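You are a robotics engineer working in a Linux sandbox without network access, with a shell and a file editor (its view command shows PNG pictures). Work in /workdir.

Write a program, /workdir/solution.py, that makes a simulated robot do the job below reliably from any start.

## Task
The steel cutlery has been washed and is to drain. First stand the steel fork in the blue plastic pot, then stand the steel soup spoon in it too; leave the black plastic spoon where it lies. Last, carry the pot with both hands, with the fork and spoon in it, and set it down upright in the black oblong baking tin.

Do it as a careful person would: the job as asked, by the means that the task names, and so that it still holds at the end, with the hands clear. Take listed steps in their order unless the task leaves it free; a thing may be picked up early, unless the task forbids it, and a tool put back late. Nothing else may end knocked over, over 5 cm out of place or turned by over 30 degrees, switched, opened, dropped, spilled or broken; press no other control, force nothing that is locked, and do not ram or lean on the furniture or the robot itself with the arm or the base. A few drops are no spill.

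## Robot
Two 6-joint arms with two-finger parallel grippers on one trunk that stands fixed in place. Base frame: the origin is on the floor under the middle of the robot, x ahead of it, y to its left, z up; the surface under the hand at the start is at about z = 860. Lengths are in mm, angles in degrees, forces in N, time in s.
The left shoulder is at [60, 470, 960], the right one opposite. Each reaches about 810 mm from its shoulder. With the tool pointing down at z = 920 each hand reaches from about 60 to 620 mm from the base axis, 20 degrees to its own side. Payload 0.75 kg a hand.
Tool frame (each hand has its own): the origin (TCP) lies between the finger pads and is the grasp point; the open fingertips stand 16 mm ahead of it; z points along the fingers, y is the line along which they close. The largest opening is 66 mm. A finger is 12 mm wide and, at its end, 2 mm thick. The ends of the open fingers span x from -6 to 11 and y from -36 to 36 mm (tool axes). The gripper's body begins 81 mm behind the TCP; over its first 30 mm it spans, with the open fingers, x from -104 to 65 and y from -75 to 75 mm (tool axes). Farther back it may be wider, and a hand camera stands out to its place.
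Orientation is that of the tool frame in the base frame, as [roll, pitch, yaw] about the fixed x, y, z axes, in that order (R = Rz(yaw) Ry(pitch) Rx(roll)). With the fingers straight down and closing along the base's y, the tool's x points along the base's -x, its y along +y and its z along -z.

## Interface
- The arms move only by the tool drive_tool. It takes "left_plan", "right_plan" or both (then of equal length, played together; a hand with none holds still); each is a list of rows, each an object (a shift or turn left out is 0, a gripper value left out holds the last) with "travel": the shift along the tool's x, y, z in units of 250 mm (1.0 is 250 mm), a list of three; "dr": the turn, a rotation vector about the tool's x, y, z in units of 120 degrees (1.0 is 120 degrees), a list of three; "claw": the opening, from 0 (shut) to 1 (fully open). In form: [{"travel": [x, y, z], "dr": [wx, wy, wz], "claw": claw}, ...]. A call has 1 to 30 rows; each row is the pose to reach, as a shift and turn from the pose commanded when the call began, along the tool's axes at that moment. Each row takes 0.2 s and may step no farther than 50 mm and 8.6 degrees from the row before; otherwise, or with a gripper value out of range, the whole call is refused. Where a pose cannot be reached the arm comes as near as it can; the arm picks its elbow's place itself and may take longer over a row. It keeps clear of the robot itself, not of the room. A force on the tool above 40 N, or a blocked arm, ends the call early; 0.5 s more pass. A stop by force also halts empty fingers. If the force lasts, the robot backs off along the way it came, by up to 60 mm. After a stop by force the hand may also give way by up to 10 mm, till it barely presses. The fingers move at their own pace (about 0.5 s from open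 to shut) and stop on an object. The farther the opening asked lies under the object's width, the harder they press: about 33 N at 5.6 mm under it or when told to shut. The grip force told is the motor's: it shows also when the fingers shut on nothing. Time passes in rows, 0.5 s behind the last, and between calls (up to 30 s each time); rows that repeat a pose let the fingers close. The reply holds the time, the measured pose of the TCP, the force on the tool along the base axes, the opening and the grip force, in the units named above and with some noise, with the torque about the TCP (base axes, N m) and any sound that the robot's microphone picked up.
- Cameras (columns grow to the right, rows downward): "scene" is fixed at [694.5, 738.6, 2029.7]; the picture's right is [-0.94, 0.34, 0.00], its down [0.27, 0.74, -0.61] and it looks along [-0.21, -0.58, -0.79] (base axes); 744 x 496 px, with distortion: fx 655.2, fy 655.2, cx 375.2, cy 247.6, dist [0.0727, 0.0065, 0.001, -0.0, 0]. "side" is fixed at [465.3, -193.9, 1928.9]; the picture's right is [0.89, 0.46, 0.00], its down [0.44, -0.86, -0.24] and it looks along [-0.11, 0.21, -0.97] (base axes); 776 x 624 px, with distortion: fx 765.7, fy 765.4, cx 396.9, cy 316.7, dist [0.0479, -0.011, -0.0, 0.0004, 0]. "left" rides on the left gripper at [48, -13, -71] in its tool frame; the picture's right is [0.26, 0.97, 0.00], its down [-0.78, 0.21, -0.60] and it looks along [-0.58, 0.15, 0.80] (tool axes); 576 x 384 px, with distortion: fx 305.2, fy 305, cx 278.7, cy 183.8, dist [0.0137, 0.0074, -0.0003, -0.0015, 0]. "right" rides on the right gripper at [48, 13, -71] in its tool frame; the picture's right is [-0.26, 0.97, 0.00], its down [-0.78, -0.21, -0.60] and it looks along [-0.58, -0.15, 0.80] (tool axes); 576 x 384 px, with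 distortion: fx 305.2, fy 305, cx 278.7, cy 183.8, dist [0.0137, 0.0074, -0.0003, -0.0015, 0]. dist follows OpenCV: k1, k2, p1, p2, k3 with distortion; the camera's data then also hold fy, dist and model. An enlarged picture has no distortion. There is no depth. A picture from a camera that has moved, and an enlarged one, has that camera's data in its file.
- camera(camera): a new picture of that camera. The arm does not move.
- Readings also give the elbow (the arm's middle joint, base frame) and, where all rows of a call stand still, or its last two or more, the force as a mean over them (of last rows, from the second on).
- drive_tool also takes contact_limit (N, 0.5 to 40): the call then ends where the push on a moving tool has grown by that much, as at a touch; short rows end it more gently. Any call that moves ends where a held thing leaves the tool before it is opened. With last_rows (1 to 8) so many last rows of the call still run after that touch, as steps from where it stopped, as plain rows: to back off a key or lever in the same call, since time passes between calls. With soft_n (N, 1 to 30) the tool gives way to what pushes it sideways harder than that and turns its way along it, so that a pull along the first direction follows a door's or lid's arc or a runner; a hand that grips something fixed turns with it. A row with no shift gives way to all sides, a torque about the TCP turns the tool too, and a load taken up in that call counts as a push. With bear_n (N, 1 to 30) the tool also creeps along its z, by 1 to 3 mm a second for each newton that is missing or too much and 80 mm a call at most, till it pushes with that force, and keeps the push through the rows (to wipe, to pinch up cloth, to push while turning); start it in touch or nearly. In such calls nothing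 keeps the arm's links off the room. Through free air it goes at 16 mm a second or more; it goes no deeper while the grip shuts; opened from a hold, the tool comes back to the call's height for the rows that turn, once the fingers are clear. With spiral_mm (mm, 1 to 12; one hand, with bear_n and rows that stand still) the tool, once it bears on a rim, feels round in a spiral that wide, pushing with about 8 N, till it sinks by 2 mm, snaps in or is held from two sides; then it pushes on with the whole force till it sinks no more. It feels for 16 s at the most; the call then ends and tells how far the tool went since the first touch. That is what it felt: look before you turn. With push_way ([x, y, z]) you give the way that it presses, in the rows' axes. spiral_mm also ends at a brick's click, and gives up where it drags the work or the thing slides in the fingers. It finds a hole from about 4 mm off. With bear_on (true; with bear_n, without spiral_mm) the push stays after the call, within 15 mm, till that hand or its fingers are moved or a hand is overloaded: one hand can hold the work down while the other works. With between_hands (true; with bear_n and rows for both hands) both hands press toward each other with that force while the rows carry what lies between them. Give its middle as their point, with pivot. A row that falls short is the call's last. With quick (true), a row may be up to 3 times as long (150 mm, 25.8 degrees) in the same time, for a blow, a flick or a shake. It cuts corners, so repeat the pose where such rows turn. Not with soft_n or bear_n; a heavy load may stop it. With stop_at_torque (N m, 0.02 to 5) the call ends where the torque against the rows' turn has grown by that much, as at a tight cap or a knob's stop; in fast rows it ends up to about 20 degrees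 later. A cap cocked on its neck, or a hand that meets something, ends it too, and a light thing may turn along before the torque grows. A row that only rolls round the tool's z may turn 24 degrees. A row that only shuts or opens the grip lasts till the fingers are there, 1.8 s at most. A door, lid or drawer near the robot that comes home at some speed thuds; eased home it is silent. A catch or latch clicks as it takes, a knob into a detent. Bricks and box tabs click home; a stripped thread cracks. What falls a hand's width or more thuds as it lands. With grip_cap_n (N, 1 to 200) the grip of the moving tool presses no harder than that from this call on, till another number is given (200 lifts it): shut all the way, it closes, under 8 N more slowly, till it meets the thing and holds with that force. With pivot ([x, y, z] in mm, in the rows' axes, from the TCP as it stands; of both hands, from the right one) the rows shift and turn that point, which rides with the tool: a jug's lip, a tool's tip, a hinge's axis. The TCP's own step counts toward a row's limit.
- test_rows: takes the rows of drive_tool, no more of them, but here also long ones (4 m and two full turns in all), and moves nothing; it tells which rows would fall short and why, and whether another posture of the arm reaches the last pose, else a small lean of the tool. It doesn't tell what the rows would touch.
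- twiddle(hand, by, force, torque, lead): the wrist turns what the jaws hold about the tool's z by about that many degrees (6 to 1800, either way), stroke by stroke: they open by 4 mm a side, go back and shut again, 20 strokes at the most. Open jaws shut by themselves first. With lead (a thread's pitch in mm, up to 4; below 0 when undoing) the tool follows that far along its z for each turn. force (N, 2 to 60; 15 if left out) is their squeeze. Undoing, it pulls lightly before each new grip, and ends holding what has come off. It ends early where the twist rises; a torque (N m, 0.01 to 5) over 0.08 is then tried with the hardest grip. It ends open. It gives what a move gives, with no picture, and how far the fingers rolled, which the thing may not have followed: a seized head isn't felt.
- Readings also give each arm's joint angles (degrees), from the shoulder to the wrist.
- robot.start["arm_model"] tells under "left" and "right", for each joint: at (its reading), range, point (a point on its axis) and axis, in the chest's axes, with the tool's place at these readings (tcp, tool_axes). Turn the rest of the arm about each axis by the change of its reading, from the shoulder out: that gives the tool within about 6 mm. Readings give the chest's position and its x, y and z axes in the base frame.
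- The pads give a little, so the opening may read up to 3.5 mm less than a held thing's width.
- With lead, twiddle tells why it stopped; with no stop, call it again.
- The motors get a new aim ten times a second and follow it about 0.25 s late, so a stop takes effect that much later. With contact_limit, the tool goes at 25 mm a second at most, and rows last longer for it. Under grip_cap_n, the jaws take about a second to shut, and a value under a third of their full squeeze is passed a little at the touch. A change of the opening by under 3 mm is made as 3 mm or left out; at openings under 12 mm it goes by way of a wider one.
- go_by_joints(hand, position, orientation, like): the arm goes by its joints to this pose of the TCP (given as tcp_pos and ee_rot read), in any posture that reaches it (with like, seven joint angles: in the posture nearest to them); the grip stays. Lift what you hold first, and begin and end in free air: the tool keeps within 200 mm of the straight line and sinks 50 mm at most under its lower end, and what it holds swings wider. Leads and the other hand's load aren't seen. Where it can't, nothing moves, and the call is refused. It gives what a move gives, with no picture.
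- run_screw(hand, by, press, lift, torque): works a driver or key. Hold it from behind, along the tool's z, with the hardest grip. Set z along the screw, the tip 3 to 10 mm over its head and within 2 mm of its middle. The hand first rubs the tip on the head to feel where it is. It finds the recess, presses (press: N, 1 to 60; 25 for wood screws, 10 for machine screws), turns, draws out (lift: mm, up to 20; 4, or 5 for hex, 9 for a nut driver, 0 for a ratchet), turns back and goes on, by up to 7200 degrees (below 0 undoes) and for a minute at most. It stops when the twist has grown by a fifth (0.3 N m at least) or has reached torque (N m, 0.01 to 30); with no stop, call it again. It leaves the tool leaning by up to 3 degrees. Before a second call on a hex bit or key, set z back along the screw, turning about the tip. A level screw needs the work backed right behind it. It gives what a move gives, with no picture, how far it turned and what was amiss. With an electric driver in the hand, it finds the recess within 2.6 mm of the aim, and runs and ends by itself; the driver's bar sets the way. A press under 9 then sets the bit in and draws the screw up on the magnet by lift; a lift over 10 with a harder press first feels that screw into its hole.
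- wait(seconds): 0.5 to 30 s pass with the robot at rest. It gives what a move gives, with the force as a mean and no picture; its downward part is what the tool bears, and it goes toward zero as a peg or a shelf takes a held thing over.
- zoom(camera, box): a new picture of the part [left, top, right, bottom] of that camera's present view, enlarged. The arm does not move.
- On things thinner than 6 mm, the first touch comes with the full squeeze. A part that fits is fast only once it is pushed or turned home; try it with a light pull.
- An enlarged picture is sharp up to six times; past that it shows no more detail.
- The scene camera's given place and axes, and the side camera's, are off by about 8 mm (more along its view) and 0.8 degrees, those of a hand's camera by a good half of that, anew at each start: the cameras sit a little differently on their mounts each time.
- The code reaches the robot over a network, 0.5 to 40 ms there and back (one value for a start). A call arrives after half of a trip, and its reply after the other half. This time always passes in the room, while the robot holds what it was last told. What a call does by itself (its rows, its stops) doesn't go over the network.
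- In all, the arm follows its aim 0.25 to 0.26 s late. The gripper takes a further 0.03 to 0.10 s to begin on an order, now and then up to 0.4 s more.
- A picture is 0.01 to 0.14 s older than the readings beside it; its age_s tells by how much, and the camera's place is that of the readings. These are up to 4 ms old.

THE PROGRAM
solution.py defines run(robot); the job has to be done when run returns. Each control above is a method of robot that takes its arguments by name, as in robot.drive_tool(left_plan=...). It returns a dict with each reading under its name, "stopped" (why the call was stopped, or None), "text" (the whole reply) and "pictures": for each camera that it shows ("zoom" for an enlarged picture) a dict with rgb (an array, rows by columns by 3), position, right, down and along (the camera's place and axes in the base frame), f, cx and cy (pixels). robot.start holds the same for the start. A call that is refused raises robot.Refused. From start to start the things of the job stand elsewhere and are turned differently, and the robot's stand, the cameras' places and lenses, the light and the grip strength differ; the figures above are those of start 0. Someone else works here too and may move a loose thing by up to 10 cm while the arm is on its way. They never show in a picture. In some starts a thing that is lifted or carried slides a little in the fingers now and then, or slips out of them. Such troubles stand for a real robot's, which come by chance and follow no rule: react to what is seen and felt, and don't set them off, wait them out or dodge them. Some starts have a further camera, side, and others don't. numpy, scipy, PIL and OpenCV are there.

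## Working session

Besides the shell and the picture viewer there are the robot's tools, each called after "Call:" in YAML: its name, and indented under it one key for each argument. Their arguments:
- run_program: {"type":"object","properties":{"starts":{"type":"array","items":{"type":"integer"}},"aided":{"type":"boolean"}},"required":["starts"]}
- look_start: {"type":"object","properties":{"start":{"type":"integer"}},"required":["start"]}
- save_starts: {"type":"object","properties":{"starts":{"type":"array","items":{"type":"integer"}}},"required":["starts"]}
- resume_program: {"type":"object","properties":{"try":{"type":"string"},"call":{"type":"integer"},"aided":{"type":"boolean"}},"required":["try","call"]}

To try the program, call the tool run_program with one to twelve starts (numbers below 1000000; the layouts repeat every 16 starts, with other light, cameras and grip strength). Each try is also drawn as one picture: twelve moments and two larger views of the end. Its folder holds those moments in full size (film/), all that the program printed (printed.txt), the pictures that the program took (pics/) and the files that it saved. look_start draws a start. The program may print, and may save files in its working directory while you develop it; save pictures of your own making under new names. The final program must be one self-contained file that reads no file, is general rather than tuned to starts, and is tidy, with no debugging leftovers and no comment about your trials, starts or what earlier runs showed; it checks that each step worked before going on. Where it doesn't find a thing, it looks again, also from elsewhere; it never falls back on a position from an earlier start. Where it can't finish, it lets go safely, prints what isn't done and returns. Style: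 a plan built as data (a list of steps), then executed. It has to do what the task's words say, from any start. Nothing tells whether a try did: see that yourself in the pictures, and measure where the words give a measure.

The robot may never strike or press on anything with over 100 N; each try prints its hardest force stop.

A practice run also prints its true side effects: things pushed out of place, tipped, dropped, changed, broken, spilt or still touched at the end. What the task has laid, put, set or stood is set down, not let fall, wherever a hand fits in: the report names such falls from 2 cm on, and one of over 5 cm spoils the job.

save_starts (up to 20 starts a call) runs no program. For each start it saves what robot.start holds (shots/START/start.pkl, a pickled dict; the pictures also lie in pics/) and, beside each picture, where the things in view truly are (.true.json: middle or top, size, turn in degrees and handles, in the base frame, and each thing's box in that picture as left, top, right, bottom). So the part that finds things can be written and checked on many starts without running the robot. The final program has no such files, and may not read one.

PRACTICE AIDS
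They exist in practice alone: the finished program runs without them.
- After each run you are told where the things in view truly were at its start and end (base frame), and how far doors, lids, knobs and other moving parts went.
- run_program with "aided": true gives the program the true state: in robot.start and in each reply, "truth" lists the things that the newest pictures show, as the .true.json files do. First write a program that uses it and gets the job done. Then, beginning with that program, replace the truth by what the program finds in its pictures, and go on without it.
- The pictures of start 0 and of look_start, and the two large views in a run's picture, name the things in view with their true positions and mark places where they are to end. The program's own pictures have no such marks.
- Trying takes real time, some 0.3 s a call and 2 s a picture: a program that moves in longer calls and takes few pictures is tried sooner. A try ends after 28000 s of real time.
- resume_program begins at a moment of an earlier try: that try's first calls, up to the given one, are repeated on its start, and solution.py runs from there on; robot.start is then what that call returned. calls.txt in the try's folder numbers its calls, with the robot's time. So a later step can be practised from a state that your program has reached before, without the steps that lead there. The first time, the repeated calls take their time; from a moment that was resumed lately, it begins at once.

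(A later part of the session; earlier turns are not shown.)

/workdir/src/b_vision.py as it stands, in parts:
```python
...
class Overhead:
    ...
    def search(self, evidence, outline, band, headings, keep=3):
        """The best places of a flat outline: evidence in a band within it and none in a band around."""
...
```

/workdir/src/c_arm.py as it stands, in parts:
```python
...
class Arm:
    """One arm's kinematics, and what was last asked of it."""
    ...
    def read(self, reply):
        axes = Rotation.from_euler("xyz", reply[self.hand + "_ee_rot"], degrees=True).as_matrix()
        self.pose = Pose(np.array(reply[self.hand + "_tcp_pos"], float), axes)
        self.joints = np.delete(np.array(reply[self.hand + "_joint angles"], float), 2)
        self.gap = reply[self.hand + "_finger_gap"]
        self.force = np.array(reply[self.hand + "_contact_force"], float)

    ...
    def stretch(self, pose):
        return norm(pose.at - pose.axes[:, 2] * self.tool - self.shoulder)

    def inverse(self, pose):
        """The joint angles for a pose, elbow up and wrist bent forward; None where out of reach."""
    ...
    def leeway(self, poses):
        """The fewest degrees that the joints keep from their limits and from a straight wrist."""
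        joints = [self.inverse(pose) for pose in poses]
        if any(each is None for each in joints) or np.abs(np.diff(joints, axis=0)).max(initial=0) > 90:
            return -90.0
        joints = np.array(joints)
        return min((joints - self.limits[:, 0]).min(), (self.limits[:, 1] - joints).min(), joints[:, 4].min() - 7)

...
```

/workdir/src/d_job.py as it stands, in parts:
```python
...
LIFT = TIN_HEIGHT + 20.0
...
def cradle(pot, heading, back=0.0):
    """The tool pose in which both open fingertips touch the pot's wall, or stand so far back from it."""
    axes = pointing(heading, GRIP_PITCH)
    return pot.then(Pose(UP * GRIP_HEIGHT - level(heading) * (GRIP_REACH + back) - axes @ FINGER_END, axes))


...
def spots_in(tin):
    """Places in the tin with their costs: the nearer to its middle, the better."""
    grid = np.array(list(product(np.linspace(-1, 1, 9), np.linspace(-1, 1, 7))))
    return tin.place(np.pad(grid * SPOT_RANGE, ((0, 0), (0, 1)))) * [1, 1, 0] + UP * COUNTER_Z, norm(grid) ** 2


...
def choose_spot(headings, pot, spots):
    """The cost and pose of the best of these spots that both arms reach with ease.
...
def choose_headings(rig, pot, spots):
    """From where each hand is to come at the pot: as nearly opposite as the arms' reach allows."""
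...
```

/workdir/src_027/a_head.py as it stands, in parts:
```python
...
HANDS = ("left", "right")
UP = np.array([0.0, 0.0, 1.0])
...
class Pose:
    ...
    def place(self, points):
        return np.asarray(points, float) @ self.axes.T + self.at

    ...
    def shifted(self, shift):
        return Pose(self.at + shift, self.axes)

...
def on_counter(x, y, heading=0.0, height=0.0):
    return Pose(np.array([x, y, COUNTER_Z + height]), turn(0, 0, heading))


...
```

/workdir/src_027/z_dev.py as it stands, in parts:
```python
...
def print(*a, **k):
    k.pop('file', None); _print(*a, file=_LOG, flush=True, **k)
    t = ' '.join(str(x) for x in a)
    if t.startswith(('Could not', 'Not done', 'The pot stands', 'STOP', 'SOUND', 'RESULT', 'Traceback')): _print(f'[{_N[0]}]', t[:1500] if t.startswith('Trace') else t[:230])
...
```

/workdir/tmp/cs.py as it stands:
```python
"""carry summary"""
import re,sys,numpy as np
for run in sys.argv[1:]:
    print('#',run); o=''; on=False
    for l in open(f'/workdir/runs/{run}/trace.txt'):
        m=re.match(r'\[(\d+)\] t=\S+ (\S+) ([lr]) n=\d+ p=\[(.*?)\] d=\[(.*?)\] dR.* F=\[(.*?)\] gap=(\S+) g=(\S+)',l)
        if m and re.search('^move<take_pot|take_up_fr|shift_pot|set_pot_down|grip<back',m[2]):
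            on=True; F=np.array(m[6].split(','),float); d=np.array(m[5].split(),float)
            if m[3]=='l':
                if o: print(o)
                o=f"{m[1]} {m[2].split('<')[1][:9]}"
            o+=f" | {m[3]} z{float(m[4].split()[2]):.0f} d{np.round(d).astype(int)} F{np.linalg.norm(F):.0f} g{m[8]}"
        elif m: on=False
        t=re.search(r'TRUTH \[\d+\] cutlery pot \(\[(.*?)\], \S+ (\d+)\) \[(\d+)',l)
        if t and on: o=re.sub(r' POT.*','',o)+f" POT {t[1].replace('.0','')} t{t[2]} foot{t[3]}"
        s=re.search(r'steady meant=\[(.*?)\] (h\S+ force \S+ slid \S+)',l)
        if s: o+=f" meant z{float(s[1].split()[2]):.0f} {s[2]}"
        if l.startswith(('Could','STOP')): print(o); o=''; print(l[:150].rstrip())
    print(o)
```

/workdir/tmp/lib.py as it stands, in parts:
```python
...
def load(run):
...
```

```bash
cd /workdir && python3 tmp/cs.py 029_start42 029_start47 029_start48 | cut -c1-200; cat tmp/resume_tail.py; for r in runs/029_*; do echo $r $(grep -n -B1 '== take the pot in both' $r/trace.txt | head -1 | cut -c1-60); done
```

```text
# 029_start42
157 take_pot | l z966 d[1 0 0] F12 g0.4 | r z944 d[ 0 -1  0] F17 g0.0
161 take_up_f | l z968 d[ 1 -1 -1] F15 g0.4 | r z944 d[ 1  0 -2] F13 g0.4
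162 take_up_f | l z969 d[ 1 -1  0] F12 g0.6 | r z945 d[ 1 -1 -4] F15 g0.4
163 take_up_f | l z970 d[ 1 -1  1] F13 g0.3 | r z945 d[ 1  0 -6] F15 g0.1
164 take_up_f | l z970 d[ 1 -1  1] F12 g0.8 | r z946 d[ 2 -1 -8] F13 g0.2
165 shift_pot | l z976 d[-1 -1  0] F12 g0.7 | r z954 d[ 0 -1 -7] F12 g0.5 POT 386, 124, 928 t1 foot869 meant z867 h0 force 4.0 slid 0.5
168 shift_pot | l z982 d[-1 -1 -1] F13 g0.2 | r z960 d[ 0 -1 -8] F14 g0.1 POT 386, 126, 934 t3 foot873 meant z876 h0 force 0.3 slid -1.0
171 shift_pot | l z994 d[-2 -1  0] F12 g0.5 | r z971 d[  0  -2 -10] F14 g0.6 POT 387, 127, 944 t2 foot884 meant z888 h0 force -0.9 slid -0.8
174 shift_pot | l z1008 d[-2 -1  0] F11 g0.5 | r z988 d[  0  -1 -10] F14 g0.0 POT 387, 128, 960 t0 foot902 meant z903 h0 force -0.6 slid -0.4
177 shift_pot | l z1018 d[-2  0 -1] F14 g0.3 | r z1004 d[ 0 -1 -7] F13 g1.0 POT 388, 126, 972 t3 foot911 meant z915 h0 force -0.0 slid 0.7
180 shift_pot | l z1016 d[-2 -1 -3] F16 g0.4 | r z1007 d[ 0  0 -3] F23 g0.4 POT 411, 116, 974 t6 foot910 meant z915 h-2 force 2.3 slid -0.7
183 shift_pot | l z1016 d[-1 -1 -3] F17 g0.7 | r z1007 d[-1 -2 -2] F20 g0.7 POT 435, 107, 974 t4 foot911 meant z915 h-4 force 2.6 slid -1.2
186 shift_pot | l z1016 d[ 0  0 -2] F17 g0.3 | r z1004 d[ 1 -1 -3] F24 g0.1 POT 460, 100, 972 t2 foot912 meant z915 h-6 force 2.5 slid -0.1
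189 shift_pot | l z1014 d[ 0 -1 -3] F18 g0.6 | r z1003 d[ 1 -1 -3] F24 g0.6 POT 483, 88, 970 t2 foot910 meant z915 h-9 force 0.7 slid 0.1
192 shift_pot | l z1017 d[-1 -1  0] F19 g0.3 | r z998 d[ 0 -2 -6] F24 g0.1 POT 505, 81, 969 t4 foot909 meant z915 h-11 force -0.7 slid 0.6
195 shift_pot | l z1017 d[0 0 0] F19 g0.8 | r z999 d[ 0 -1 -6] F26 g0.0 POT 528, 76, 952 t7 foot887 meant z915 h-13 force -10.0 slid 10.4
198 shift_pot | l z1022 d[-10 -12   1] F17 g0.1 | r z1011 d[-9  9  0] F18 g0.1 POT 584, 65, 907 t87 foot838
Could not set the pot down in the tin: the pot is no longer between the hands.

# 029_start47
155 take_pot | l z961 d[ 0  1 -1] F15 g0.3 | r z956 d[ 0 -2  0] F14 g0.1
159 take_up_f | l z961 d[ 0  0 -3] F12 g1.0 | r z957 d[ 0  0 -2] F14 g0.6
160 take_up_f | l z964 d[ 0  0 -3] F13 g1.1 | r z960 d[ 0  0 -1] F13 g0.4
161 shift_pot | l z967 d[-1  0 -6] F16 g1.1 | r z968 d[-1  0  0] F13 g0.3 POT 382, -51, 921 t5 foot858 meant z867 h0 force -4.2 slid 7.7
164 shift_pot | l z978 d[ 0  2 -8] F16 g1.0 | r z976 d[ 0  1 -2] F12 g0.1 POT 383, -51, 928 t6 foot864 meant z876 h0 force -6.4 slid 10.3
167 shift_pot | l z980 d[ 0  2 -6] F11 g0.9 | r z975 d[ 1  1 -2] F13 g0.0 POT 383, -49, 927 t5 foot865 meant z872 h0 force -3.5 slid 11.3
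170 shift_pot | l z981 d[ 1  1 -3] F11 g0.4 | r z974 d[0 0 0] F7 g0.5 POT 382, -48, 925 t6 foot862 meant z868 h0 force -1.0 slid 12.9
173 shift_pot | l z978 d[ 1  1 -2] F9 g0.9 | r z970 d[ 1  0 -1] F7 g0.1 POT 385, -47, 919 t2 foot859 meant z864 h0 force -3.1 slid 15.6
176 shift_pot | l z978 d[1 0 0] F7 g0.6 | r z969 d[1 0 0] F7 g0.2 POT 386, -47, 919 t2 foot859 meant z860 h0 force 0.7 slid 15.3
179 shift_pot | l z974 d[0 0 1] F7 g0.7 | r z965 d[0 0 0] F8 g0.7 POT 386, -49, 918 t0 foot860 meant z856 h0 force 3.6 slid 12.6
182 shift_pot | l z968 d[-1 -1  2] F6 g1.0 | r z959 d[-1  0  0] F9 g0.5 POT 384, -49, 918 t0 foot860 meant z852 h0 force 7.8 slid 7.1
Could not lift the pot: it slides between the fingers.

Could not see the pot stand in the tin: it stands elsewhere.
217 take_pot | l z962 d[1 1 0] F16 g0.7 | r z955 d[2 0 0] F12 g0.0
221 take_up_f | l z962 d[ 1  0 -3] F14 g0.7 | r z956 d[ 1  0 -2] F13 g0.1
222 take_up_f | l z963 d[ 0  0 -3] F13 g0.7 | r z960 d[0 1 0] F13 g0.3
223 shift_pot | l z968 d[-1  1 -5] F14 g1.1 | r z966 d[-1  1 -2] F12 g0.2 POT 382, -53, 926 t6 foot862 meant z867 h0 force 0.7 slid 2.6
226 shift_pot | l z978 d[ 0  1 -6] F12 g0.4 | r z973 d[ 0  1 -2] F12 g0.1 POT 383, -49, 935 t2 foot875 meant z876 h0 force 0.7 slid 2.3
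229 shift_pot | l z991 d[ 0  1 -5] F15 g0.2 | r z984 d[ 0  1 -2] F12 g0.6 POT 384, -49, 946 t1 foot888 meant z888 h0 force 0.3 slid 2.1
232 shift_pot | l z1006 d[-2  1 -5] F12 g0.6 | r z998 d[-1  0 -3] F14 g0.1 POT 382, -51, 960 t2 foot899 meant z903 h0 force -1.7 slid 3.3
235 shift_pot | l z1021 d[-1  0 -4] F14 g0.8 | r z1009 d[-1  0 -4] F13 g0.5 POT 383, -49, 974 t1 foot915 meant z915 h0 force 0.1 slid 2.7
238 shift_pot | l z1021 d[-1  0 -3] F23 g0.9 | r z1011 d[-1  0 -2] F17 g0.0 POT 408, -50, 974 t0 foot916 meant z915 h0 force 0.6 slid 3.2
241 shift_pot | l z1020 d[-2  1 -3] F22 g0.8 | r z1010 d[-1  1 -3] F18 g0.6 POT 433, -49, 974 t2 foot915 meant z915 h0 force -0.2 slid 3.0
244 shift_pot | l z1021 d[-2  1 -2] F23 g0.9 | r z1010 d[-2  1 -4] F18 g0.4 POT 458, -49, 974 t3 foot914 meant z915 h0 force -0.0 slid 3.2
247 shift_pot | l z1022 d[-2  1 -1] F24 g0.6 | r z1010 d[-3  1 -4] F20 g0.8 POT 483, -49, 975 t3 foot914 meant z915 h0 force 0.5 slid 3.2
250 shift_pot | l z1020 d[-1  1 -2] F25 g1.1 | r z1011 d[-1  1 -4] F21 g0.6 POT 510, -53, 974 t1 foot915 meant z915 h0 force -1.0 slid 4.1
253 shift_pot | l z1019 d[ 0  0 -3] F26 g0.6 | r z1012 d[ 0  0 -3] F22 g0.1 POT 535, -55, 974 t1 foot915 meant z915 h0 force -1.1 slid 4.1
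256 shift_pot | l z1021 d[-1  1 -2] F27 g0.4 | r z1012 d[-1  1 -3] F25 g0.0 POT 557, -53, 976 t1 foot918 meant z915 h0 force 0.4 slid 3.7
260 shift_pot | l z1012 d[ 0  1 -4] F23 g0.7 | r z1002 d[ 0  1 -6] F9 g0.3 POT 559, -53, 966 t2 foot907 meant z908 h0 force -1.8 slid 3.7
263 shift_pot | l z1009 d[0 1 1] F9 g0.2 | r z998 d[ 0  1 -3] F9 g0.4 POT 559, -53, 963 t3 foot903
267 shift_pot | l z998 d[0 0 2] F8 g0.6 | r z986 d[ 0  0 -4] F9 g0.6 POT 559, -52, 951 t3 foot890 meant z890 h0 force 1.2 slid 3.7
270 shift_pot | l z985 d[0 0 1] F7 g0.2 | r z978 d[ 0 -1 -3] F10 g0.6 POT 558, -55, 940 t1 foot882 meant z880 h0 force 0.2 slid 4.1
274 shift_pot | l z981 d[0 0 0] F6 g1.2 | r z974 d[ 0  0 -3] F9 g0.6 POT 558, -54, 936 t1 foot878 meant z876 h0 force 0.0 slid 3.9
277 shift_pot | l z975 d[ 0  0 -2] F12 g1.1 | r z969 d[-1  0 -4] F10 g0.4 POT 558, -54, 931 t2 foot872 meant z872 h0 force -1.1 slid 4.0
280 shift_pot | l z973 d[ 0  0 -1] F7 g1.1 | r z965 d[ 0  0 -4] F9 g0.2 POT 558, -53, 928 t1 foot870 meant z868 h0 force 0.0 slid 3.6
283 shift_pot | l z970 d[-1  0  0] F7 g1.1 | r z962 d[-1  0 -4] F10 g0.4 POT 558, -53, 925 t0 foot867 meant z864 h0 force 0.7 slid 3.7
286 shift_pot | l z963 d[ 0  0 -2] F12 g0.5 | r z959 d[-1  0 -2] F13 g0.8 POT 558, -52, 922 t1 foot864 meant z860 h0 force 1.9 slid 1.8
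289 shift_pot | l z960 d[0 0 1] F7 g0.1 | r z958 d[0 1 2] F9 g0.0 POT 559, -53, 922 t0 foot864 meant z856 h0 force 5.7 slid 0.5
# 029_start48

Could not pick up the fork: the fork is no longer under the hand.

STOP time: 81.3 | left_tcp_pos: [257.0, 303.7, 1050.6] | left_ee_rot: [179.9, 0.0, 86.7] | left_contact_force: [-1.7, -1.3, 0.5] | left_wrist_torque:

Could not stand the fork in the pot: stopped in row 6 (left hand): the held thing left the tool; the commanded pose is now the measured one.

Could not stand the fork in the pot: the fork is not in the hand.
228 take_pot | l z958 d[ 1  1 -1] F14 g0.1 | r z964 d[-1 -1  0] F16 g0.0
232 take_up_f | l z958 d[ 0  0 -3] F13 g0.0 | r z964 d[ 0  0 -3] F12 g0.1
233 take_up_f | l z959 d[ 0  0 -4] F16 g0.1 | r z963 d[ 0  0 -6] F14 g0.2
234 take_up_f | l z962 d[ 0  0 -3] F13 g0.0 | r z964 d[ 0  0 -8] F14 g0.3
235 take_up_f | l z963 d[ 0  0 -3] F14 g0.6 | r z968 d[ 0 -1 -6] F14 g0.5
236 shift_pot | l z969 d[ 0  0 -4] F15 g0.5 | r z972 d[ 0 -1 -9] F17 g0.1 POT 369, 57, 920 t3 foot859 meant z867 h0 force -4.9 slid 9.6
239 shift_pot | l z983 d[-1 -1 -1] F9 g0.0 | r z992 d[-1  0 -1] F11 g0.1 POT 372, 55, 918 t0 foot860 meant z876 h0 force -16.2 slid 27.2
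242 shift_pot | l z988 d[-3 -4  1] F11 g0.1 | r z996 d[-6  4  0] F9 g0.1 POT 371, 54, 918 t0 foot860 meant z872 h0 force -13.7 slid 34.3
245 shift_pot | l z991 d[-5 -4  1] F10 g0.1 | r z1000 d[-7  4  2] F15 g0.0 meant z868 h0 force -10.0 slid 39.5
248 shift_pot | l z993 d[-7 -6  2] F14 g0.1 | r z1000 d[-7  4  1] F15 g0.0 meant z864 h0 force -6.3 slid 39.7
251 shift_pot | l z993 d[-7 -6  2] F14 g0.0 | r z1000 d[-7  4  2] F16 g0.0 meant z860 h0 force -2.5 slid 39.1
254 shift_pot | l z990 d[-7 -6  2] F14 g0.0 | r z998 d[-7  4  3] F16 g0.0 meant z856 h0 force 1.3 slid 37.3
257 shift_pot | l z988 d[-7 -6  4] F14 g0.1 | r z994 d[-6  6  5] F8 g0.0 POT 371, 52, 918 t0 foot860 meant z852 h0 force 7.6 slid 32.5
Could not lift the pot: it slides between the fingers.

Could not see the pot stand in the tin: it stands elsewhere.
292 take_pot | l z958 d[0 1 0] F13 g0.0 | r z964 d[-1 -1  0] F16 g0.0
296 take_up_f | l z958 d[ 0 -1 -3] F15 g0.2 | r z964 d[ 0  0 -3] F14 g0.3
297 take_up_f | l z958 d[ 0 -1 -4] F14 g0.1 | r z964 d[ 0  0 -5] F14 g0.3
298 take_up_f | l z961 d[ 0  0 -4] F14 g0.1 | r z966 d[ 0  0 -5] F12 g0.3
299 shift_pot | l z969 d[-1 -1 -3] F15 g0.3 | r z971 d[-1  0 -8] F16 g0.0 POT 369, 55, 927 t3 foot866 meant z867 h0 force 1.4 slid 2.9
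302 shift_pot | l z977 d[-1  0 -3] F13 g0.1 | r z977 d[ -1   0 -10] F15 g0.1 POT 370, 56, 934 t4 foot872 meant z876 h0 force -0.4 slid 2.6
305 shift_pot | l z986 d[-1  0 -5] F15 g0.0 | r z993 d[-1  0 -8] F14 g0.2 POT 370, 53, 947 t0 foot889 meant z888 h0 force 0.8 slid 2.3
308 shift_pot | l z1002 d[ 0  0 -4] F14 g0.1 | r z1009 d[-1  0 -6] F13 g0.5 POT 370, 52, 963 t1 foot904 meant z903 h0 force 1.0 slid 2.2
311 shift_pot | l z1013 d[ 0  0 -5] F13 g0.1 | r z1021 d[-1  0 -5] F13 g0.5 POT 371, 52, 974 t2 foot914 meant z915 h0 force 0.8 slid 2.4
314 shift_pot | l z1016 d[-1  0 -2] F18 g0.2 | r z1024 d[-2  0 -2] F23 g0.3 POT 396, 51, 977 t2 foot917 meant z915 h0 force 4.1 slid 2.1
317 shift_pot | l z1014 d[-2  0 -2] F19 g0.4 | r z1021 d[-2  0 -2] F24 g0.2 POT 422, 50, 974 t0 foot916 meant z915 h0 force 1.4 slid 2.6
320 shift_pot | l z1013 d[-1  0 -2] F20 g0.6 | r z1021 d[-2  0 -1] F25 g0.2 POT 448, 48, 974 t2 foot915 meant z915 h0 force 0.9 slid 2.4
323 shift_pot | l z1014 d[-2  0 -2] F20 g0.1 | r z1019 d[-2  0 -3] F23 g0.1 POT 474, 49, 973 t1 foot914 meant z915 h0 force 0.0 slid 2.8
326 shift_pot | l z1013 d[-1  0 -2] F21 g0.1 | r z1020 d[-1  0 -2] F25 g0.1 POT 501, 46, 973 t1 foot914 meant z915 h0 force 0.1 slid 2.7
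329 shift_pot | l z1013 d[-2  0 -2] F21 g0.1 | r z1018 d[-2  0 -4] F27 g0.1 POT 526, 45, 972 t1 foot914 meant z915 h0 force -0.6 slid 2.8
332 shift_pot | l z1012 d[-1  0 -3] F23 g0.0 | r z1020 d[-2  0 -2] F29 g0.1 POT 552, 43, 973 t2 foot914 meant z915 h0 force 0.1 slid 2.2
335 shift_pot | l z1012 d[-1  0 -3] F26 g0.2 | r z1020 d[-2  0 -2] F30 g0.1 POT 578, 41, 973 t2 foot914 meant z915 h0 force -0.0 slid 2.4
339 shift_pot | l z1006 d[-1  0 -2] F9 g0.4 | r z1016 d[-1  0  1] F7 g0.2 POT 578, 41, 967 t3 foot907 meant z908 h0 force 2.0 slid 2.5
342 shift_pot | l z998 d[ 0  0 -2] F10 g0.2 | r z1007 d[0 0 1] F8 g0.9 POT 580, 41, 959 t2 foot900 meant z900 h0 force 1.4 slid 2.5
346 shift_pot | l z988 d[ 0  0 -2] F10 g0.2 | r z996 d[0 0 1] F9 g0.2 POT 579, 42, 948 t1 foot890 meant z890 h0 force 0.6 slid 2.6
349 shift_pot | l z978 d[ 0  0 -1] F10 g0.2 | r z984 d[0 0 0] F9 g0.6 POT 578, 42, 937 t0 foot879
353 shift_pot | l z973 d[ 0  1 -2] F10 g0.3 | r z980 d[ 0  0 -1] F9 g0.3 POT 578, 42, 932 t0 foot875 meant z876 h0 force -1.1 slid 2.9
356 shift_pot | l z969 d[ 0  1 -3] F10 g0.1 | r z976 d[-1  0 -1] F8 g0.0 POT 577, 42, 929 t1 foot870 meant z872 h0 force -1.1 slid 2.9
359 shift_pot | l z962 d[-1  0 -7] F20 g0.6 | r z974 d[0 1 1] F8 g0.1 POT 576, 39, 925 t5 foot863 meant z868 h0 force -1.0 slid 2.3
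362 shift_pot | l z962 d[ 0  1 -4] F19 g0.0 | r z969 d[0 1 0] F18 g0.4 POT 578, 43, 922 t0 foot864 meant z864 h0 force 0.0 slid 3.0
365 shift_pot | l z962 d[0 1 0] F12 g0.1 | r z968 d[0 1 3] F8 g0.2 POT 579, 43, 922 t0 foot864 meant z860 h0 force 4.1 slid 2.7
368 shift_pot | l z958 d[1 0 3] F11 g0.0 | r z967 d[1 1 8] F9 g0.5 POT 579, 42, 922 t0 foot864 meant z856 h0 force 7.9 slid 0.3

# ---- resume harness (dev only)
import glob as _glob
_full_run = run
def run(robot):
    class Shim:
        def __init__(s):
            s.start = dict(robot.start); s.start['arm_model'] = _MODEL
            s.start['pictures'] = {}
            for c in _CAMS:
                s.start['pictures'].update(robot.camera(camera=c)['pictures'])
            s.start.update({k: v for k, v in robot.wait(seconds=0.5).items() if k != 'pictures'})
        def __getattr__(s, n): return getattr(robot, n)
    init = Job.__init__
    def init2(job, r):
        init(job, r); job.room.standing = dict(_STANDING)
        for arm in job.rig.arms.values():
            arm.command_for(arm.aim); job.rig.anchor(arm)
    Job.__init__ = init2
    _full_run(Shim())
runs/029_start33 185- [156] new_over_rim [] -> 2747.01
runs/029_start35 291- [249] new_over_rim [] -> 10261.41
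runs/029_start37 162- [133] new_over_rim [] -> 916.44
runs/029_start38 210- [176] new_over_rim [] -> 1005.45
runs/029_start41 242- [200] new_over_rim [] -> 3429.27
runs/029_start42 165- [135] new_over_rim [] -> 5784.47
runs/029_start45 179- [149] new_over_rim [] -> 1222.79
runs/029_start46 171- [140] new_over_rim [] -> 1584.25
runs/029_start47 164- [135] new_over_rim [] -> 871.07
runs/029_start48 247- [207] new_over_rim [] -> 3321.35
runs/029_start50 194- [159] new_over_rim [] -> 5841.36
runs/029_start52 174- [142] new_over_rim [] -> 2488.40
```

```bash
cd /workdir && cat tmp/lib.py; ls shots | head -40; python3 - <<'P'
import json,glob
f=sorted(glob.glob('/workdir/shots/0/pics/*.true.json'))
print(f); print(open(f[0]).read()[:2500])
P
```

```text
import sys,pickle,json,time,glob,os
os.chdir('/workdir')
exec(''.join(open(f'src/{n}.py').read() for n in ('a_head','b_vision','c_arm','d_job')))
np.set_printoptions(precision=1,suppress=True,linewidth=190)
def load(run):
    d=f'runs/{run}'; start,log=pickle.load(open(d+'/log.pkl','rb'))
    files=sorted(glob.glob(d+'/pics/*.png'),key=lambda f:int(os.path.basename(f).split('_')[0]))
    rd=lambda f: cv2.imread(f)[...,::-1].copy()
    for c,p in start['pictures'].items(): p['rgb']=rd(f'{d}/pics/000_{c}.png')
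    files=[f for f in files if not os.path.basename(f).startswith('000_')]
    i=0
    for n,k,r in log:
        if isinstance(r,dict) and r.get('pictures'):
            for c,p in r['pictures'].items():
                assert files[i].endswith(c+'.png'),(files[i],c); p['rgb']=rd(files[i]); p['file']=files[i]; i+=1
    return start,[None]+log
class FR:
    class Refused(Exception): pass
    def __init__(s,start): s.start=start
def view_at(start,log,n,rig=None):
    """the view of call n as the program had it"""
    rig=rig or Rig(FR(start)); v=None
    for name,k,r in log[1:n+1]:
        if not isinstance(r,dict): continue
        if 'left_tcp_pos' in r:
            for a in rig.arms.values(): a.read(r)
        if name=='camera' and k['camera'] in HANDS and (len(rig.mount_errors[k['camera']])<5 or r is log[n][2]): v=rig.hand_view(rig.arms[k['camera']],r['pictures'][k['camera']])
    name,k,r=log[n]
    if not(name=='camera' and k['camera'] in HANDS): v=View(list(r['pictures'].values())[0])
    return v,rig
def truth_at(start,log,n):
    t={}
    for r in [start]+[x[2] for x in log[1:n+1]]:
        if isinstance(r,dict):
            for th in r.get('truth') or []: t[th['name']]=th
    return t
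def draw(v,items=(),mask=True,scale=1):
    im=v.rgb[...,::-1].astype(np.uint8).copy()
    if mask:
        cs,_=cv2.findContours((v.clear<.5).astype(np.uint8),cv2.RETR_LIST,cv2.CHAIN_APPROX_NONE); cv2.drawContours(im,cs,-1,(255,0,255),1)
    im=cv2.resize(im,None,fx=scale,fy=scale)
    for pts,col in items:
        for p in v.project(pts): cv2.circle(im,(int((p[0]+.5)*scale),int((p[1]+.5)*scale)),1,col,-1)
    return im
def sheet(ims,cols,out,w=576):
    ims=[cv2.resize(i,(w,int(i.shape[0]*w/i.shape[1]))) for i in ims]; h=max(i.shape[0] for i in ims)
    ims=[np.pad(i,((0,h-i.shape[0]),(0,0),(0,0))) for i in ims]
    while len(ims)%cols: ims.append(np.zeros_like(ims[0]))
    cv2.imwrite(out,np.vstack([np.hstack(ims[i:i+cols]) for i in range(0,len(ims),cols)]))
0
1
10
11
12
13
14
15
2
3
4
5
6
7
8
9
['/workdir/shots/0/pics/000_left.true.json', '/workdir/shots/0/pics/000_right.true.json', '/workdir/shots/0/pics/000_scene.true.json', '/workdir/shots/0/pics/000_side.true.json']
{"time_s": 0.0, "things": [{"name": "fork", "centre": [294.0, 180.0, 863.0], "size": [190.0, 20.0, 8.0], "yaw": -90.0, "tilt": 1, "foot_top_z": [857.0, 868.0], "box": [222, 22, 384, 80]}, {"name": "cutlery pot", "centre": [372.0, 57.0, 918.0], "size": [96.0, 91.0, 115.0], "yaw": -92.0, "tilt": 0, "foot_top_z": [860.0, 975.0], "box": [142, 59, 226, 178]}, {"name": "soup spoon", "centre": [368.0, -143.0, 863.0], "size": [190.0, 30.0, 8.0], "yaw": -97.0, "tilt": 1, "foot_top_z": [857.0, 868.0], "box": [-31, 30, 103, 76]}, {"name": "pie tin", "centre": [631.0, 47.0, 877.0], "size": [300.0, 240.0, 35.0], "yaw": 99.0, "tilt": 0, "foot_top_z": [860.0, 895.0], "box": [86, 176, 265, 294]}, {"name": "salad spoon", "centre": [324.0, 350.0, 863.0], "size": [200.0, 32.0, 8.0], "yaw": -90.0, "tilt": 1, "foot_top_z":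 [857.0, 868.0], "box": [353, 83, 496, 133]}]}
```

```bash
cd /workdir && cat > tmp/tr1.py <<'P'
exec(open('/workdir/tmp/lib.py').read())
import functools
for s in range(16):
    start=pickle.load(open(f'shots/{s}/start.pkl','rb'))
    T={t['name']:t for f in glob.glob(f'shots/{s}/pics/*.true.json') for t in json.load(open(f))['things']}
    pot=on_counter(*T['cutlery pot']['centre'][:2]); tin=on_counter(*T['pie tin']['centre'][:2],T['pie tin']['yaw'])
    class R: pass
    rig=R(); rig.arms={h:Arm(h,start) for h in HANDS}
    o=f"{s:2d} pot{pot.at[:2]} tin{tin.at[:2]}"
    for GRIP_HEIGHT,GRIP_PITCH in ((85,72),(70,64),(58,58)):
        try:
            h=choose_headings(rig,pot,spots_in(tin)); c,spot=choose_spot(h,pot,spots_in(tin))
            st=max(a.stretch(cradle(spot.shifted(UP*LIFT),x)) for a,x in h.items())
            lw=min(a.leeway([cradle(pot,x),cradle(spot,x)]) for a,x in h.items())
            o+=f" | {list(h.values())} tw{spot.heading:.0f} c{c:.1f} st{st:.0f} lw{lw:.0f} {tin.inverse().place(spot.at)[:2].round()}"
        except Setback as e: o+=' | --'
    print(o)
P
python3 tmp/tr1.py
```

```text
 0 pot[372.  57.] tin[631.  47.] | [-80, 70] tw0 c1.3 st533 lw22 [ 0. 54.] | [-70, 70] tw0 c1.7 st537 lw13 [-20.  54.] | [-70, 70] tw0 c2.7 st547 lw7 [-20.  54.]
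 1 pot[374. 100.] tin[620.  81.] | [-80, 70] tw0 c1.4 st534 lw17 [-21.  54.] | [-60, 80] tw-15 c1.7 st527 lw19 [-41.  54.] | [-60, 80] tw-15 c2.6 st539 lw14 [-41.  54.]
 2 pot[376.  50.] tin[610.  13.] | [-80, 80] tw0 c0.6 st524 lw29 [-62.   0.] | [-80, 80] tw0 c0.8 st534 lw23 [-62.   0.] | [-80, 80] tw0 c1.0 st526 lw20 [-82.   0.]
 3 pot[302. -37.] tin[646. -33.] | [-70, 70] tw0 c1.4 st531 lw7 [20. 54.] | [-80, 70] tw15 c4.7 st553 lw19 [-41.  54.] | [-80, 70] tw15 c7.2 st565 lw12 [-41.  54.]
 4 pot[356.   0.] tin[554. -65.] | [-70, 90] tw0 c0.1 st517 lw20 [  0. -18.] | [-70, 90] tw0 c0.2 st526 lw18 [  0. -18.] | [-70, 90] tw0 c0.6 st523 lw12 [  0. -36.]
 5 pot[265. 132.] tin[571.  24.] | [-80, 80] tw0 c0.2 st524 lw19 [ 20. -18.] | [-70, 90] tw-15 c0.8 st522 lw19 [  0. -36.] | [-70, 90] tw-15 c1.0 st529 lw16 [  0. -36.]
 6 pot[387.  50.] tin[575. -36.] | [-80, 80] tw0 c0.4 st532 lw27 [20. 18.] | [-70, 80] tw0 c0.2 st526 lw24 [ 0. 18.] | [-70, 80] tw0 c0.5 st523 lw19 [-0. 36.]
 7 pot[353.  50.] tin[596. 170.] | [-70, 80] tw-15 c3.1 st548 lw17 [ 62. -54.] | [-70, 80] tw-15 c4.5 st561 lw17 [ 62. -54.] | [-70, 80] tw-15 c6.3 st573 lw17 [ 62. -54.]
 8 pot[388.  50.] tin[597. 175.] | [-90, 70] tw0 c2.5 st538 lw22 [ 82. -54.] | [-90, 70] tw0 c3.5 st551 lw14 [ 82. -54.] | [-70, 80] tw-15 c4.1 st554 lw17 [ 82. -54.]
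 9 pot[387. 103.] tin[594.  80.] | [-80, 70] tw0 c0.6 st532 lw17 [ 41. -18.] | [-70, 80] tw-15 c1.2 st531 lw17 [ 20. -36.] | [-70, 80] tw-15 c1.6 st530 lw16 [ 21. -54.]
10 pot[386. 129.] tin[605. 119.] | [-70, 80] tw-15 c1.6 st538 lw18 [ 41. -36.] | [-70, 80] tw-15 c2.0 st525 lw16 [ 62. -54.] | [-70, 80] tw-15 c2.4 st536 lw16 [ 62. -54.]
11 pot[275.  99.] tin[636.  95.] | [-70, 80] tw-15 c2.9 st546 lw13 [ 41. -54.] | [-70, 80] tw-15 c4.5 st553 lw13 [ 41. -54.] | [-90, 40] tw15 c4.0 st545 lw-90 [ 41. -54.]
12 pot[381. 177.] tin[632. 204.] | [-50, 90] tw-30 c6.6 st570 lw9 [ 82. -54.] | [-50, 90] tw-30 c8.8 st584 lw14 [ 82. -54.] | [-80, 50] tw0 c10.0 st589 lw12 [ 82. -54.]
13 pot[353.  50.] tin[603.  39.] | [-80, 70] tw0 c0.5 st526 lw18 [ 0. 36.] | [-80, 80] tw0 c1.3 st526 lw22 [-41.  54.] | [-80, 80] tw0 c1.8 st535 lw18 [-41.  54.]
14 pot[366.  50.] tin[588.  65.] | [-90, 70] tw0 c0.7 st530 lw20 [20. 36.] | [-80, 70] tw0 c0.8 st527 lw13 [-21.  36.] | [-70, 80] tw-15 c1.4 st521 lw16 [ 0. 54.]
15 pot[386. -48.] tin[611. -80.] | [-70, 80] tw0 c1.0 st532 lw23 [-41. -36.] | [-70, 80] tw0 c1.4 st529 lw14 [-41. -54.] | [-70, 80] tw0 c2.1 st539 lw9 [-41. -54.]
```

```bash
cd /workdir && python3 tmp/cs.py 027_start12 | cut -c1-150 | sed -n 1,40p; for r in runs/029_* runs/027_*; do r=$(basename $r); python3 tmp/cs.py $r | python3 -c "
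import sys,re
L=sys.stdin.read()
F=[int(x) for x in re.findall(r' F(\d+)',L)]; t=[int(x) for x in re.findall(r' t(\d+) foot',L)]; s=[float(x) for x in re.findall(r'slid (\S+)',L)]
print('$r','Fmax',max(F),'tilt',max(t),'mean %.1f'%(sum(t)/len(t)),'slid',max(s))"; done
```

```text
# 027_start12
165 take_pot | l z955 d[1 1 0] F12 g0.1 | r z967 d[ 1 -1  0] F20 g0.0
169 take_up_f | l z956 d[ 0  0 -2] F17 g0.0 | r z967 d[ 0  0 -2] F13 g0.2
170 take_up_f | l z957 d[ 0  1 -3] F17 g0.7 | r z968 d[ 0  1 -3] F12 g0.1
171 shift_pot | l z963 d[ 0  1 -4] F18 g0.5 | r z974 d[-1  1 -4] F11 g0.2 POT 381, 178, 925 t0 foot867 meant z867 h0 force 0.6 slid -0.6
174 shift_pot | l z972 d[ 0  1 -4] F17 g0.6 | r z983 d[ 0  0 -6] F12 g0.1 POT 382, 179, 934 t0 foot876 meant z876 h0 force -0.4 slid 2.4
177 shift_pot | l z984 d[-1  1 -4] F17 g0.1 | r z994 d[-1  1 -7] F12 g0.4 POT 381, 178, 946 t0 foot888 meant z888 h0 force 0.4 slid 0.0
180 shift_pot | l z998 d[ 0  1 -4] F15 g0.3 | r z1009 d[-1  1 -8] F13 g0.2 POT 382, 179, 961 t0 foot903 meant z903 h0 force -0.4 slid -0.1
183 shift_pot | l z1010 d[ 0  0 -3] F14 g0.5 | r z1021 d[ 0  0 -8] F12 g0.2 POT 382, 179, 973 t0 foot915 meant z915 h0 force -0.3 slid -0.7
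186 shift_pot | l z1010 d[-1  0 -1] F18 g0.4 | r z1024 d[-1  0 -7] F19 g0.1 POT 407, 171, 974 t3 foot914 meant z915 h-4 force 0.9 slid -0.2
189 shift_pot | l z1009 d[-1  0 -2] F17 g0.6 | r z1027 d[-2  0 -4] F23 g0.3 POT 434, 162, 975 t6 foot911 meant z915 h-7 force 0.9 slid 3.5
192 shift_pot | l z1009 d[-2  0 -3] F18 g0.3 | r z1027 d[-2  0 -2] F24 g0.4 POT 460, 152, 975 t7 foot911 meant z915 h-11 force 0.7 slid 3.6
195 shift_pot | l z1009 d[-1  0 -4] F18 g0.1 | r z1027 d[-1  0  0] F20 g0.1 POT 487, 144, 976 t6 foot912 meant z915 h-15 force 1.0 slid 3.7
198 shift_pot | l z1010 d[-2  0 -4] F18 g0.4 | r z1026 d[-2  0  1] F26 g0.2 POT 511, 137, 976 t5 foot913 meant z915 h-19 force 1.0 slid 3.8
201 shift_pot | l z1010 d[-1  0 -5] F20 g0.1 | r z1025 d[-1  1  2] F27 g0.4 POT 538, 129, 975 t5 foot913 meant z915 h-22 force 0.3 slid 3.6
204 shift_pot | l z1010 d[-1  0 -6] F21 g0.8 | r z1024 d[-1  0  2] F28 g0.4 POT 563, 121, 975 t4 foot914 meant z915 h-26 force 0.1 slid 3.4
207 shift_pot | l z1011 d[-1  0 -6] F23 g0.7 | r z1022 d[-1  0  2] F29 g0.4 POT 589, 114, 976 t3 foot915
211 shift_pot | l z1006 d[ 0  0 -5] F8 g0.5 | r z1015 d[0 0 3] F8 g0.5 POT 589, 115, 969 t1 foot911 meant z908 h-30 force 0.9 slid 3.3
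214 shift_pot | l z999 d[ 0  0 -5] F10 g0.1 | r z1006 d[0 0 2] F8 g0.1 POT 589, 116, 961 t1 foot903 meant z900 h-30 force 0.4 slid 2.6
218 shift_pot | l z993 d[-1  0 -1] F10 g0.3 | r z992 d[ 0  0 -1] F7 g0.1 POT 587, 119, 952 t7 foot888 meant z890 h-30 force 1.7 slid 1.6
221 shift_pot | l z982 d[-1 -1  0] F11 g0.6 | r z980 d[ 0  0 -4] F6 g0.3 POT 587, 119, 941 t8 foot876 meant z880 h-30 force -0.1 slid 1.2
225 shift_pot | l z977 d[-1 -1  1] F12 g0.3 | r z975 d[ 0 -1 -6] F8 g0.1 POT 588, 119, 936 t8 foot872 meant z876 h-30 force -0.8 slid 1.6
228 shift_pot | l z973 d[ 0 -1  2] F11 g0.1 | r z972 d[ 0 -1 -6] F7 g0.5 POT 588, 118, 932 t7 foot869 meant z872 h-30 force -0.4 slid 1.5
231 shift_pot | l z968 d[ 0 -1  3] F10 g0.0 | r z970 d[ 0 -1 -7] F7 g0.1 POT 588, 117, 929 t6 foot866 meant z868 h-30 force -0.1 slid 1.5
234 shift_pot | l z964 d[ 0 -1  3] F11 g0.1 | r z966 d[ 0 -1 -7] F11 g0.0 POT 588, 117, 925 t6 foot863 meant z864 h-30 force 0.3 slid 1.3
237 shift_pot | l z963 d[ 1 -1  7] F12 g0.3 | r z966 d[ 1 -1 -4] F8 g0.4 POT 588, 117, 925 t5 foot863 meant z860 h-30 force 3.8 slid 1.3
240 shift_pot | l z959 d[ 1 -1  9] F11 g0.5 | r z965 d[ 1 -1  1] F11 g0.1 POT 588, 115, 923 t1 foot864 meant z856 h-30 force 5.8 slid 1.2
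029_start33 Fmax 27 tilt 4 mean 2.0 slid 1.3
029_start35 Fmax 25 tilt 7 mean 2.0 slid 4.2
029_start37 Fmax 28 tilt 3 mean 1.1 slid 2.7
029_start38 Fmax 28 tilt 4 mean 1.2 slid 4.3
029_start41 Fmax 30 tilt 5 mean 1.9 slid 2.3
029_start42 Fmax 26 tilt 87 mean 10.1 slid 10.4
029_start45 Fmax 25 tilt 5 mean 2.3 slid 2.2
029_start46 Fmax 25 tilt 4 mean 1.4 slid 1.3
029_start47 Fmax 27 tilt 6 mean 2.1 slid 15.6
029_start48 Fmax 30 tilt 5 mean 1.3 slid 39.7
029_start50 Fmax 24 tilt 12 mean 10.1 slid 7.5
029_start52 Fmax 26 tilt 4 mean 1.6 slid 0.9
027_start12 Fmax 29 tilt 8 mean 3.9 slid 3.8
027_start23 Fmax 29 tilt 6 mean 2.9 slid 0.0
027_start40 Fmax 28 tilt 2 mean 1.1 slid 0.1Traceback (most recent call last):
  File "<string>", line 5, in <module>
    print('027_start3','Fmax',max(F),'tilt',max(t),'mean %.1f'%(sum(t)/len(t)),'slid',max(s))
                              ~~~^^^
ValueError: max() iterable argument is empty
```

```bash
cd /workdir && python3 tmp/cs.py 029_start50 | cut -c1-150 | sed -n 1,40p; ls runs/029_start50/film
```

```text
# 029_start50

Could not pick up the fork: the fork is no longer under the hand.
181 take_pot | l z948 d[ 2  1 -1] F13 g0.0 | r z951 d[ 1 -1  0] F13 g0.1
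185 take_up_f | l z949 d[ 1  0 -2] F14 g0.1 | r z951 d[ 2  0 -2] F10 g0.1
186 take_up_f | l z951 d[ 0  0 -3] F15 g0.0 | r z954 d[ 1  0 -2] F11 g0.1
187 shift_pot | l z958 d[-1  0 -3] F15 g0.0 | r z960 d[ 0  0 -2] F13 g0.1 POT 381, 49, 924 t10 foot859 meant z867 h0 force -2.3 slid 5.3
190 shift_pot | l z966 d[ 0  0 -4] F16 g0.2 | r z971 d[-1  0 -2] F13 g0.0 POT 380, 48, 933 t10 foot868 meant z876 h0 force -2.1 slid 6.0
193 shift_pot | l z980 d[ 0  0 -4] F15 g0.1 | r z983 d[ 0  0 -3] F14 g0.2 POT 380, 50, 946 t10 foot881 meant z888 h0 force -1.4 slid 6.0
196 shift_pot | l z996 d[ 1  0 -4] F15 g0.0 | r z998 d[ 0 -1 -4] F13 g0.1 POT 379, 49, 962 t10 foot896 meant z903 h0 force -1.2 slid 6.3
199 shift_pot | l z1008 d[ 1  0 -4] F15 g0.0 | r z1011 d[ 1  0 -2] F13 g0.1 POT 379, 50, 975 t10 foot910 meant z915 h0 force -0.2 slid 6.4
202 shift_pot | l z1010 d[ 0  1 -2] F18 g0.0 | r z1011 d[-1  1 -2] F19 g0.0 POT 402, 46, 976 t11 foot909 meant z915 h0 force 0.3 slid 7.0
205 shift_pot | l z1010 d[ 0  0 -2] F19 g0.1 | r z1011 d[ 0  1 -3] F20 g0.2 POT 428, 40, 976 t11 foot908 meant z915 h0 force 0.2 slid 6.9
208 shift_pot | l z1008 d[ 0  0 -4] F20 g0.0 | r z1015 d[-1  0  0] F20 g0.0 POT 451, 32, 976 t11 foot910 meant z915 h0 force 0.7 slid 6.9
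211 shift_pot | l z1008 d[-1  1 -4] F22 g0.1 | r z1013 d[-1  2 -1] F21 g0.0 POT 475, 29, 976 t10 foot911 meant z915 h0 force 0.2 slid 6.7
214 shift_pot | l z1008 d[-2  0 -3] F21 g0.0 | r z1012 d[-2  0 -1] F22 g0.0 POT 499, 22, 976 t11 foot910 meant z915 h0 force -0.4 slid 6.5
217 shift_pot | l z1007 d[ 0 -1 -5] F24 g0.1 | r z1013 d[ 0  0 -1] F23 g0.0 POT 526, 16, 976 t11 foot910 meant z915 h0 force -0.4 slid 6.6
220 shift_pot | l z1009 d[ 0 -1 -3] F24 g0.0 | r z1011 d[-1 -1 -2] F23 g0.1 POT 549, 14, 976 t12 foot909 meant z915 h0 force -0.4 slid 7.2
224 shift_pot | l z1003 d[ 0  0 -1] F7 g0.1 | r z1005 d[ 0  0 -2] F8 g0.1 POT 550, 14, 969 t12 foot902 meant z908 h0 force 0.4 slid 7.5
227 shift_pot | l z994 d[ 0  0 -2] F8 g0.0 | r z999 d[ 0  0 -1] F8 g0.0 POT 548, 13, 962 t12 foot896
231 shift_pot | l z983 d[ 0  0 -3] F6 g0.1 | r z990 d[-1  0  0] F7 g0.1 POT 548, 12, 952 t12 foot885 meant z890 h0 force 0.5 slid 6.9
234 shift_pot | l z973 d[ 0  0 -2] F8 g0.1 | r z978 d[ 0  0 -1] F9 g0.0 POT 549, 12, 941 t11 foot876 meant z880 h0 force -0.2 slid 6.4
238 shift_pot | l z970 d[ 0  0 -1] F8 g0.0 | r z975 d[0 0 0] F9 g0.0 POT 549, 12, 938 t11 foot872 meant z876 h0 force 0.5 slid 6.8
241 shift_pot | l z964 d[ 0 -1 -3] F7 g0.1 | r z970 d[ 1  0 -1] F9 g0.1 POT 549, 12, 933 t11 foot867 meant z872 h0 force -0.7 slid 6.3
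244 shift_pot | l z962 d[ 0  0 -2] F7 g0.1 | r z966 d[ 1  0 -2] F10 g0.1 POT 549, 14, 929 t11 foot863 meant z868 h0 force 0.0 slid 6.5
247 shift_pot | l z957 d[ 1  0 -2] F9 g0.0 | r z965 d[0 0 1] F10 g0.0 POT 548, 13, 927 t9 foot862 meant z864 h0 force 1.9 slid 5.7
250 shift_pot | l z955 d[1 0 1] F10 g0.0 | r z961 d[1 0 2] F10 g0.0 POT 547, 13, 926 t6 foot862 meant z860 h0 force 4.6 slid 3.6
253 shift_pot | l z949 d[1 0 1] F12 g0.1 | r z955 d[0 0 2] F11 g0.0 POT 542, 13, 922 t0 foot864 meant z856 h0 force 5.7 slid -0.0
00_0s.png
01_26s.png
02_39s.png
03_56s.png
04_82s.png
05_105s.png
06_135s.png
07_154s.png
08_202s.png
09_232s.png
10_278s.png
11_328s.png
```

```bash
cd /workdir && cat > tmp/sq.py <<'P'
import sys,pickle,re,numpy as np
np.set_printoptions(precision=1,suppress=True,linewidth=200)
for run in sys.argv[1:]:
    start,log=pickle.load(open(f'/workdir/runs/{run}/log.pkl','rb'))
    ns=sorted({int(m[1]) for l in open(f'/workdir/runs/{run}/trace.txt') if (m:=re.match(r'\[(\d+)\] t=\S+ (\S+) l ',l)) and re.search('^move<take_pot|press_in|take_up_fr|shift_pot',m[2])})
    o=run+': '
    for n in ns:
        r=log[n-1][2]; A=[];b=[]
        mid=(np.array(r['left_tcp_pos'])+r['right_tcp_pos'])/2
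        for h,sy,sg in (('left',470,1),('right',-470,-1)):
            p=np.array(r[h+'_tcp_pos']); s=np.array([60,sy,960]); F=np.array(r[h+'_contact_force']); T=np.array(r[h+'_wrist_torque'])*1000
            tau=np.cross(p-s,F)[2]+T[2]; l=mid-s
            A.append(sg*np.array([-l[1],l[0]])); b.append(tau)
        f=np.linalg.solve(A,b); o+=f" {n}:{f[1]:.0f}/{f[0]:.0f}"
    print(o)
P
python3 tmp/sq.py 029_start42 029_start47 029_start48 029_start50 029_start33 029_start37 027_start12
```

```text
029_start42:  157:-1/-0 158:6/-1 159:9/-0 160:9/-1 161:12/-2 162:10/-1 163:10/-2 164:11/-1 165:8/-2 168:6/-2 171:7/-2 174:8/-3 177:8/-2 180:1/-1 183:3/-2 186:2/-1 189:3/0 192:4/0 195:3/-1 198:-5/-1
029_start47:  155:-3/2 156:9/-2 157:8/-2 158:6/-2 159:12/-2 160:11/-3 161:10/-2 164:7/-1 167:6/0 170:8/-1 173:7/-1 176:8/-1 179:8/-1 182:8/-2 217:-3/1 218:8/-1 219:6/-1 220:9/-1 221:11/-2 222:11/-2 223:9/-1 226:8/-1 229:8/-1 232:9/-2 235:8/-2 238:1/0 241:1/0 244:2/1 247:2/0 250:1/-0 253:2/-1 256:1/-0 260:7/-2 263:9/-1 267:9/-1 270:9/-2 274:9/-2 277:8/-2 280:8/-1 283:9/-2 286:7/-1 289:8/-1
029_start48:  228:-3/-1 229:3/-0 230:4/-1 231:7/-1 232:9/0 233:10/-0 234:10/-0 235:10/-1 236:10/0 239:7/0 242:3/1 245:0/0 248:-4/-2 251:-3/-1 254:-3/-1 257:-3/-1 292:-2/-1 293:4/0 294:7/0 295:7/-1 296:10/1 297:10/-1 298:10/-0 299:10/0 302:8/1 305:9/2 308:8/1 311:8/1 314:1/0 317:2/-0 320:2/0 323:1/-0 326:3/-0 329:2/-1 332:2/1 335:1/0 339:8/1 342:9/2 346:10/1 349:10/1 353:10/0 356:8/-0 359:4/-2 362:5/-0 365:9/2 368:10/1
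029_start50:  181:-4/-1 182:6/-1 183:7/-2 184:6/-1 185:11/1 186:11/-0 187:10/-1 190:9/-0 193:9/-1 196:10/-0 199:11/-0 202:1/-1 205:0/0 208:1/-0 211:2/-2 214:1/0 217:2/-0 220:1/-1 224:7/0 227:8/0 231:7/-0 234:8/-1 238:9/-1 241:10/-1 244:9/-1 247:7/-0 250:11/0 253:9/-1
029_start33:  178:-3/-1 179:5/-0 180:6/1 181:7/1 182:12/1 183:11/2 184:10/2 185:8/1 188:8/1 191:7/2 194:9/1 197:9/0 200:1/-2 203:2/-1 206:1/-1 209:2/-1 212:2/-0 215:2/-1 218:3/-1 221:2/-1 225:9/2 228:10/1 232:10/2 235:10/3 239:9/2 242:8/1 245:8/1 248:6/-1 251:7/-0
029_start37:  153:-4/-0 154:-3/-1 155:2/-1 156:2/-2 157:8/-1 158:7/-0 159:9/-1 160:9/-1 161:8/-1 164:6/-1 167:7/-1 170:9/-1 173:9/-0 176:-2/-1 179:-2/-2 182:-2/-1 185:-0/-1 188:0/0 191:0/-1 194:-0/-0 197:2/0 200:1/1 203:-0/1 206:0/1 210:8/-2 213:8/-0 217:10/-2 220:10/-2 224:10/-1 227:10/-1 230:9/-1 233:8/1 236:9/-2 239:9/-2
027_start12:  165:-2/1 166:4/-3 167:5/-3 168:5/-3 169:9/-3 170:8/-3 171:8/-3 174:7/-3 177:9/-2 180:8/-4 183:10/-4 186:2/-2 189:1/-1 192:2/-1 195:3/-2 198:2/-1 201:3/-1 204:2/-0 207:1/-0 211:8/0 214:9/1 218:9/2 221:9/2 225:10/3 228:10/3 231:9/1 234:9/2 237:9/0 240:9/0
```

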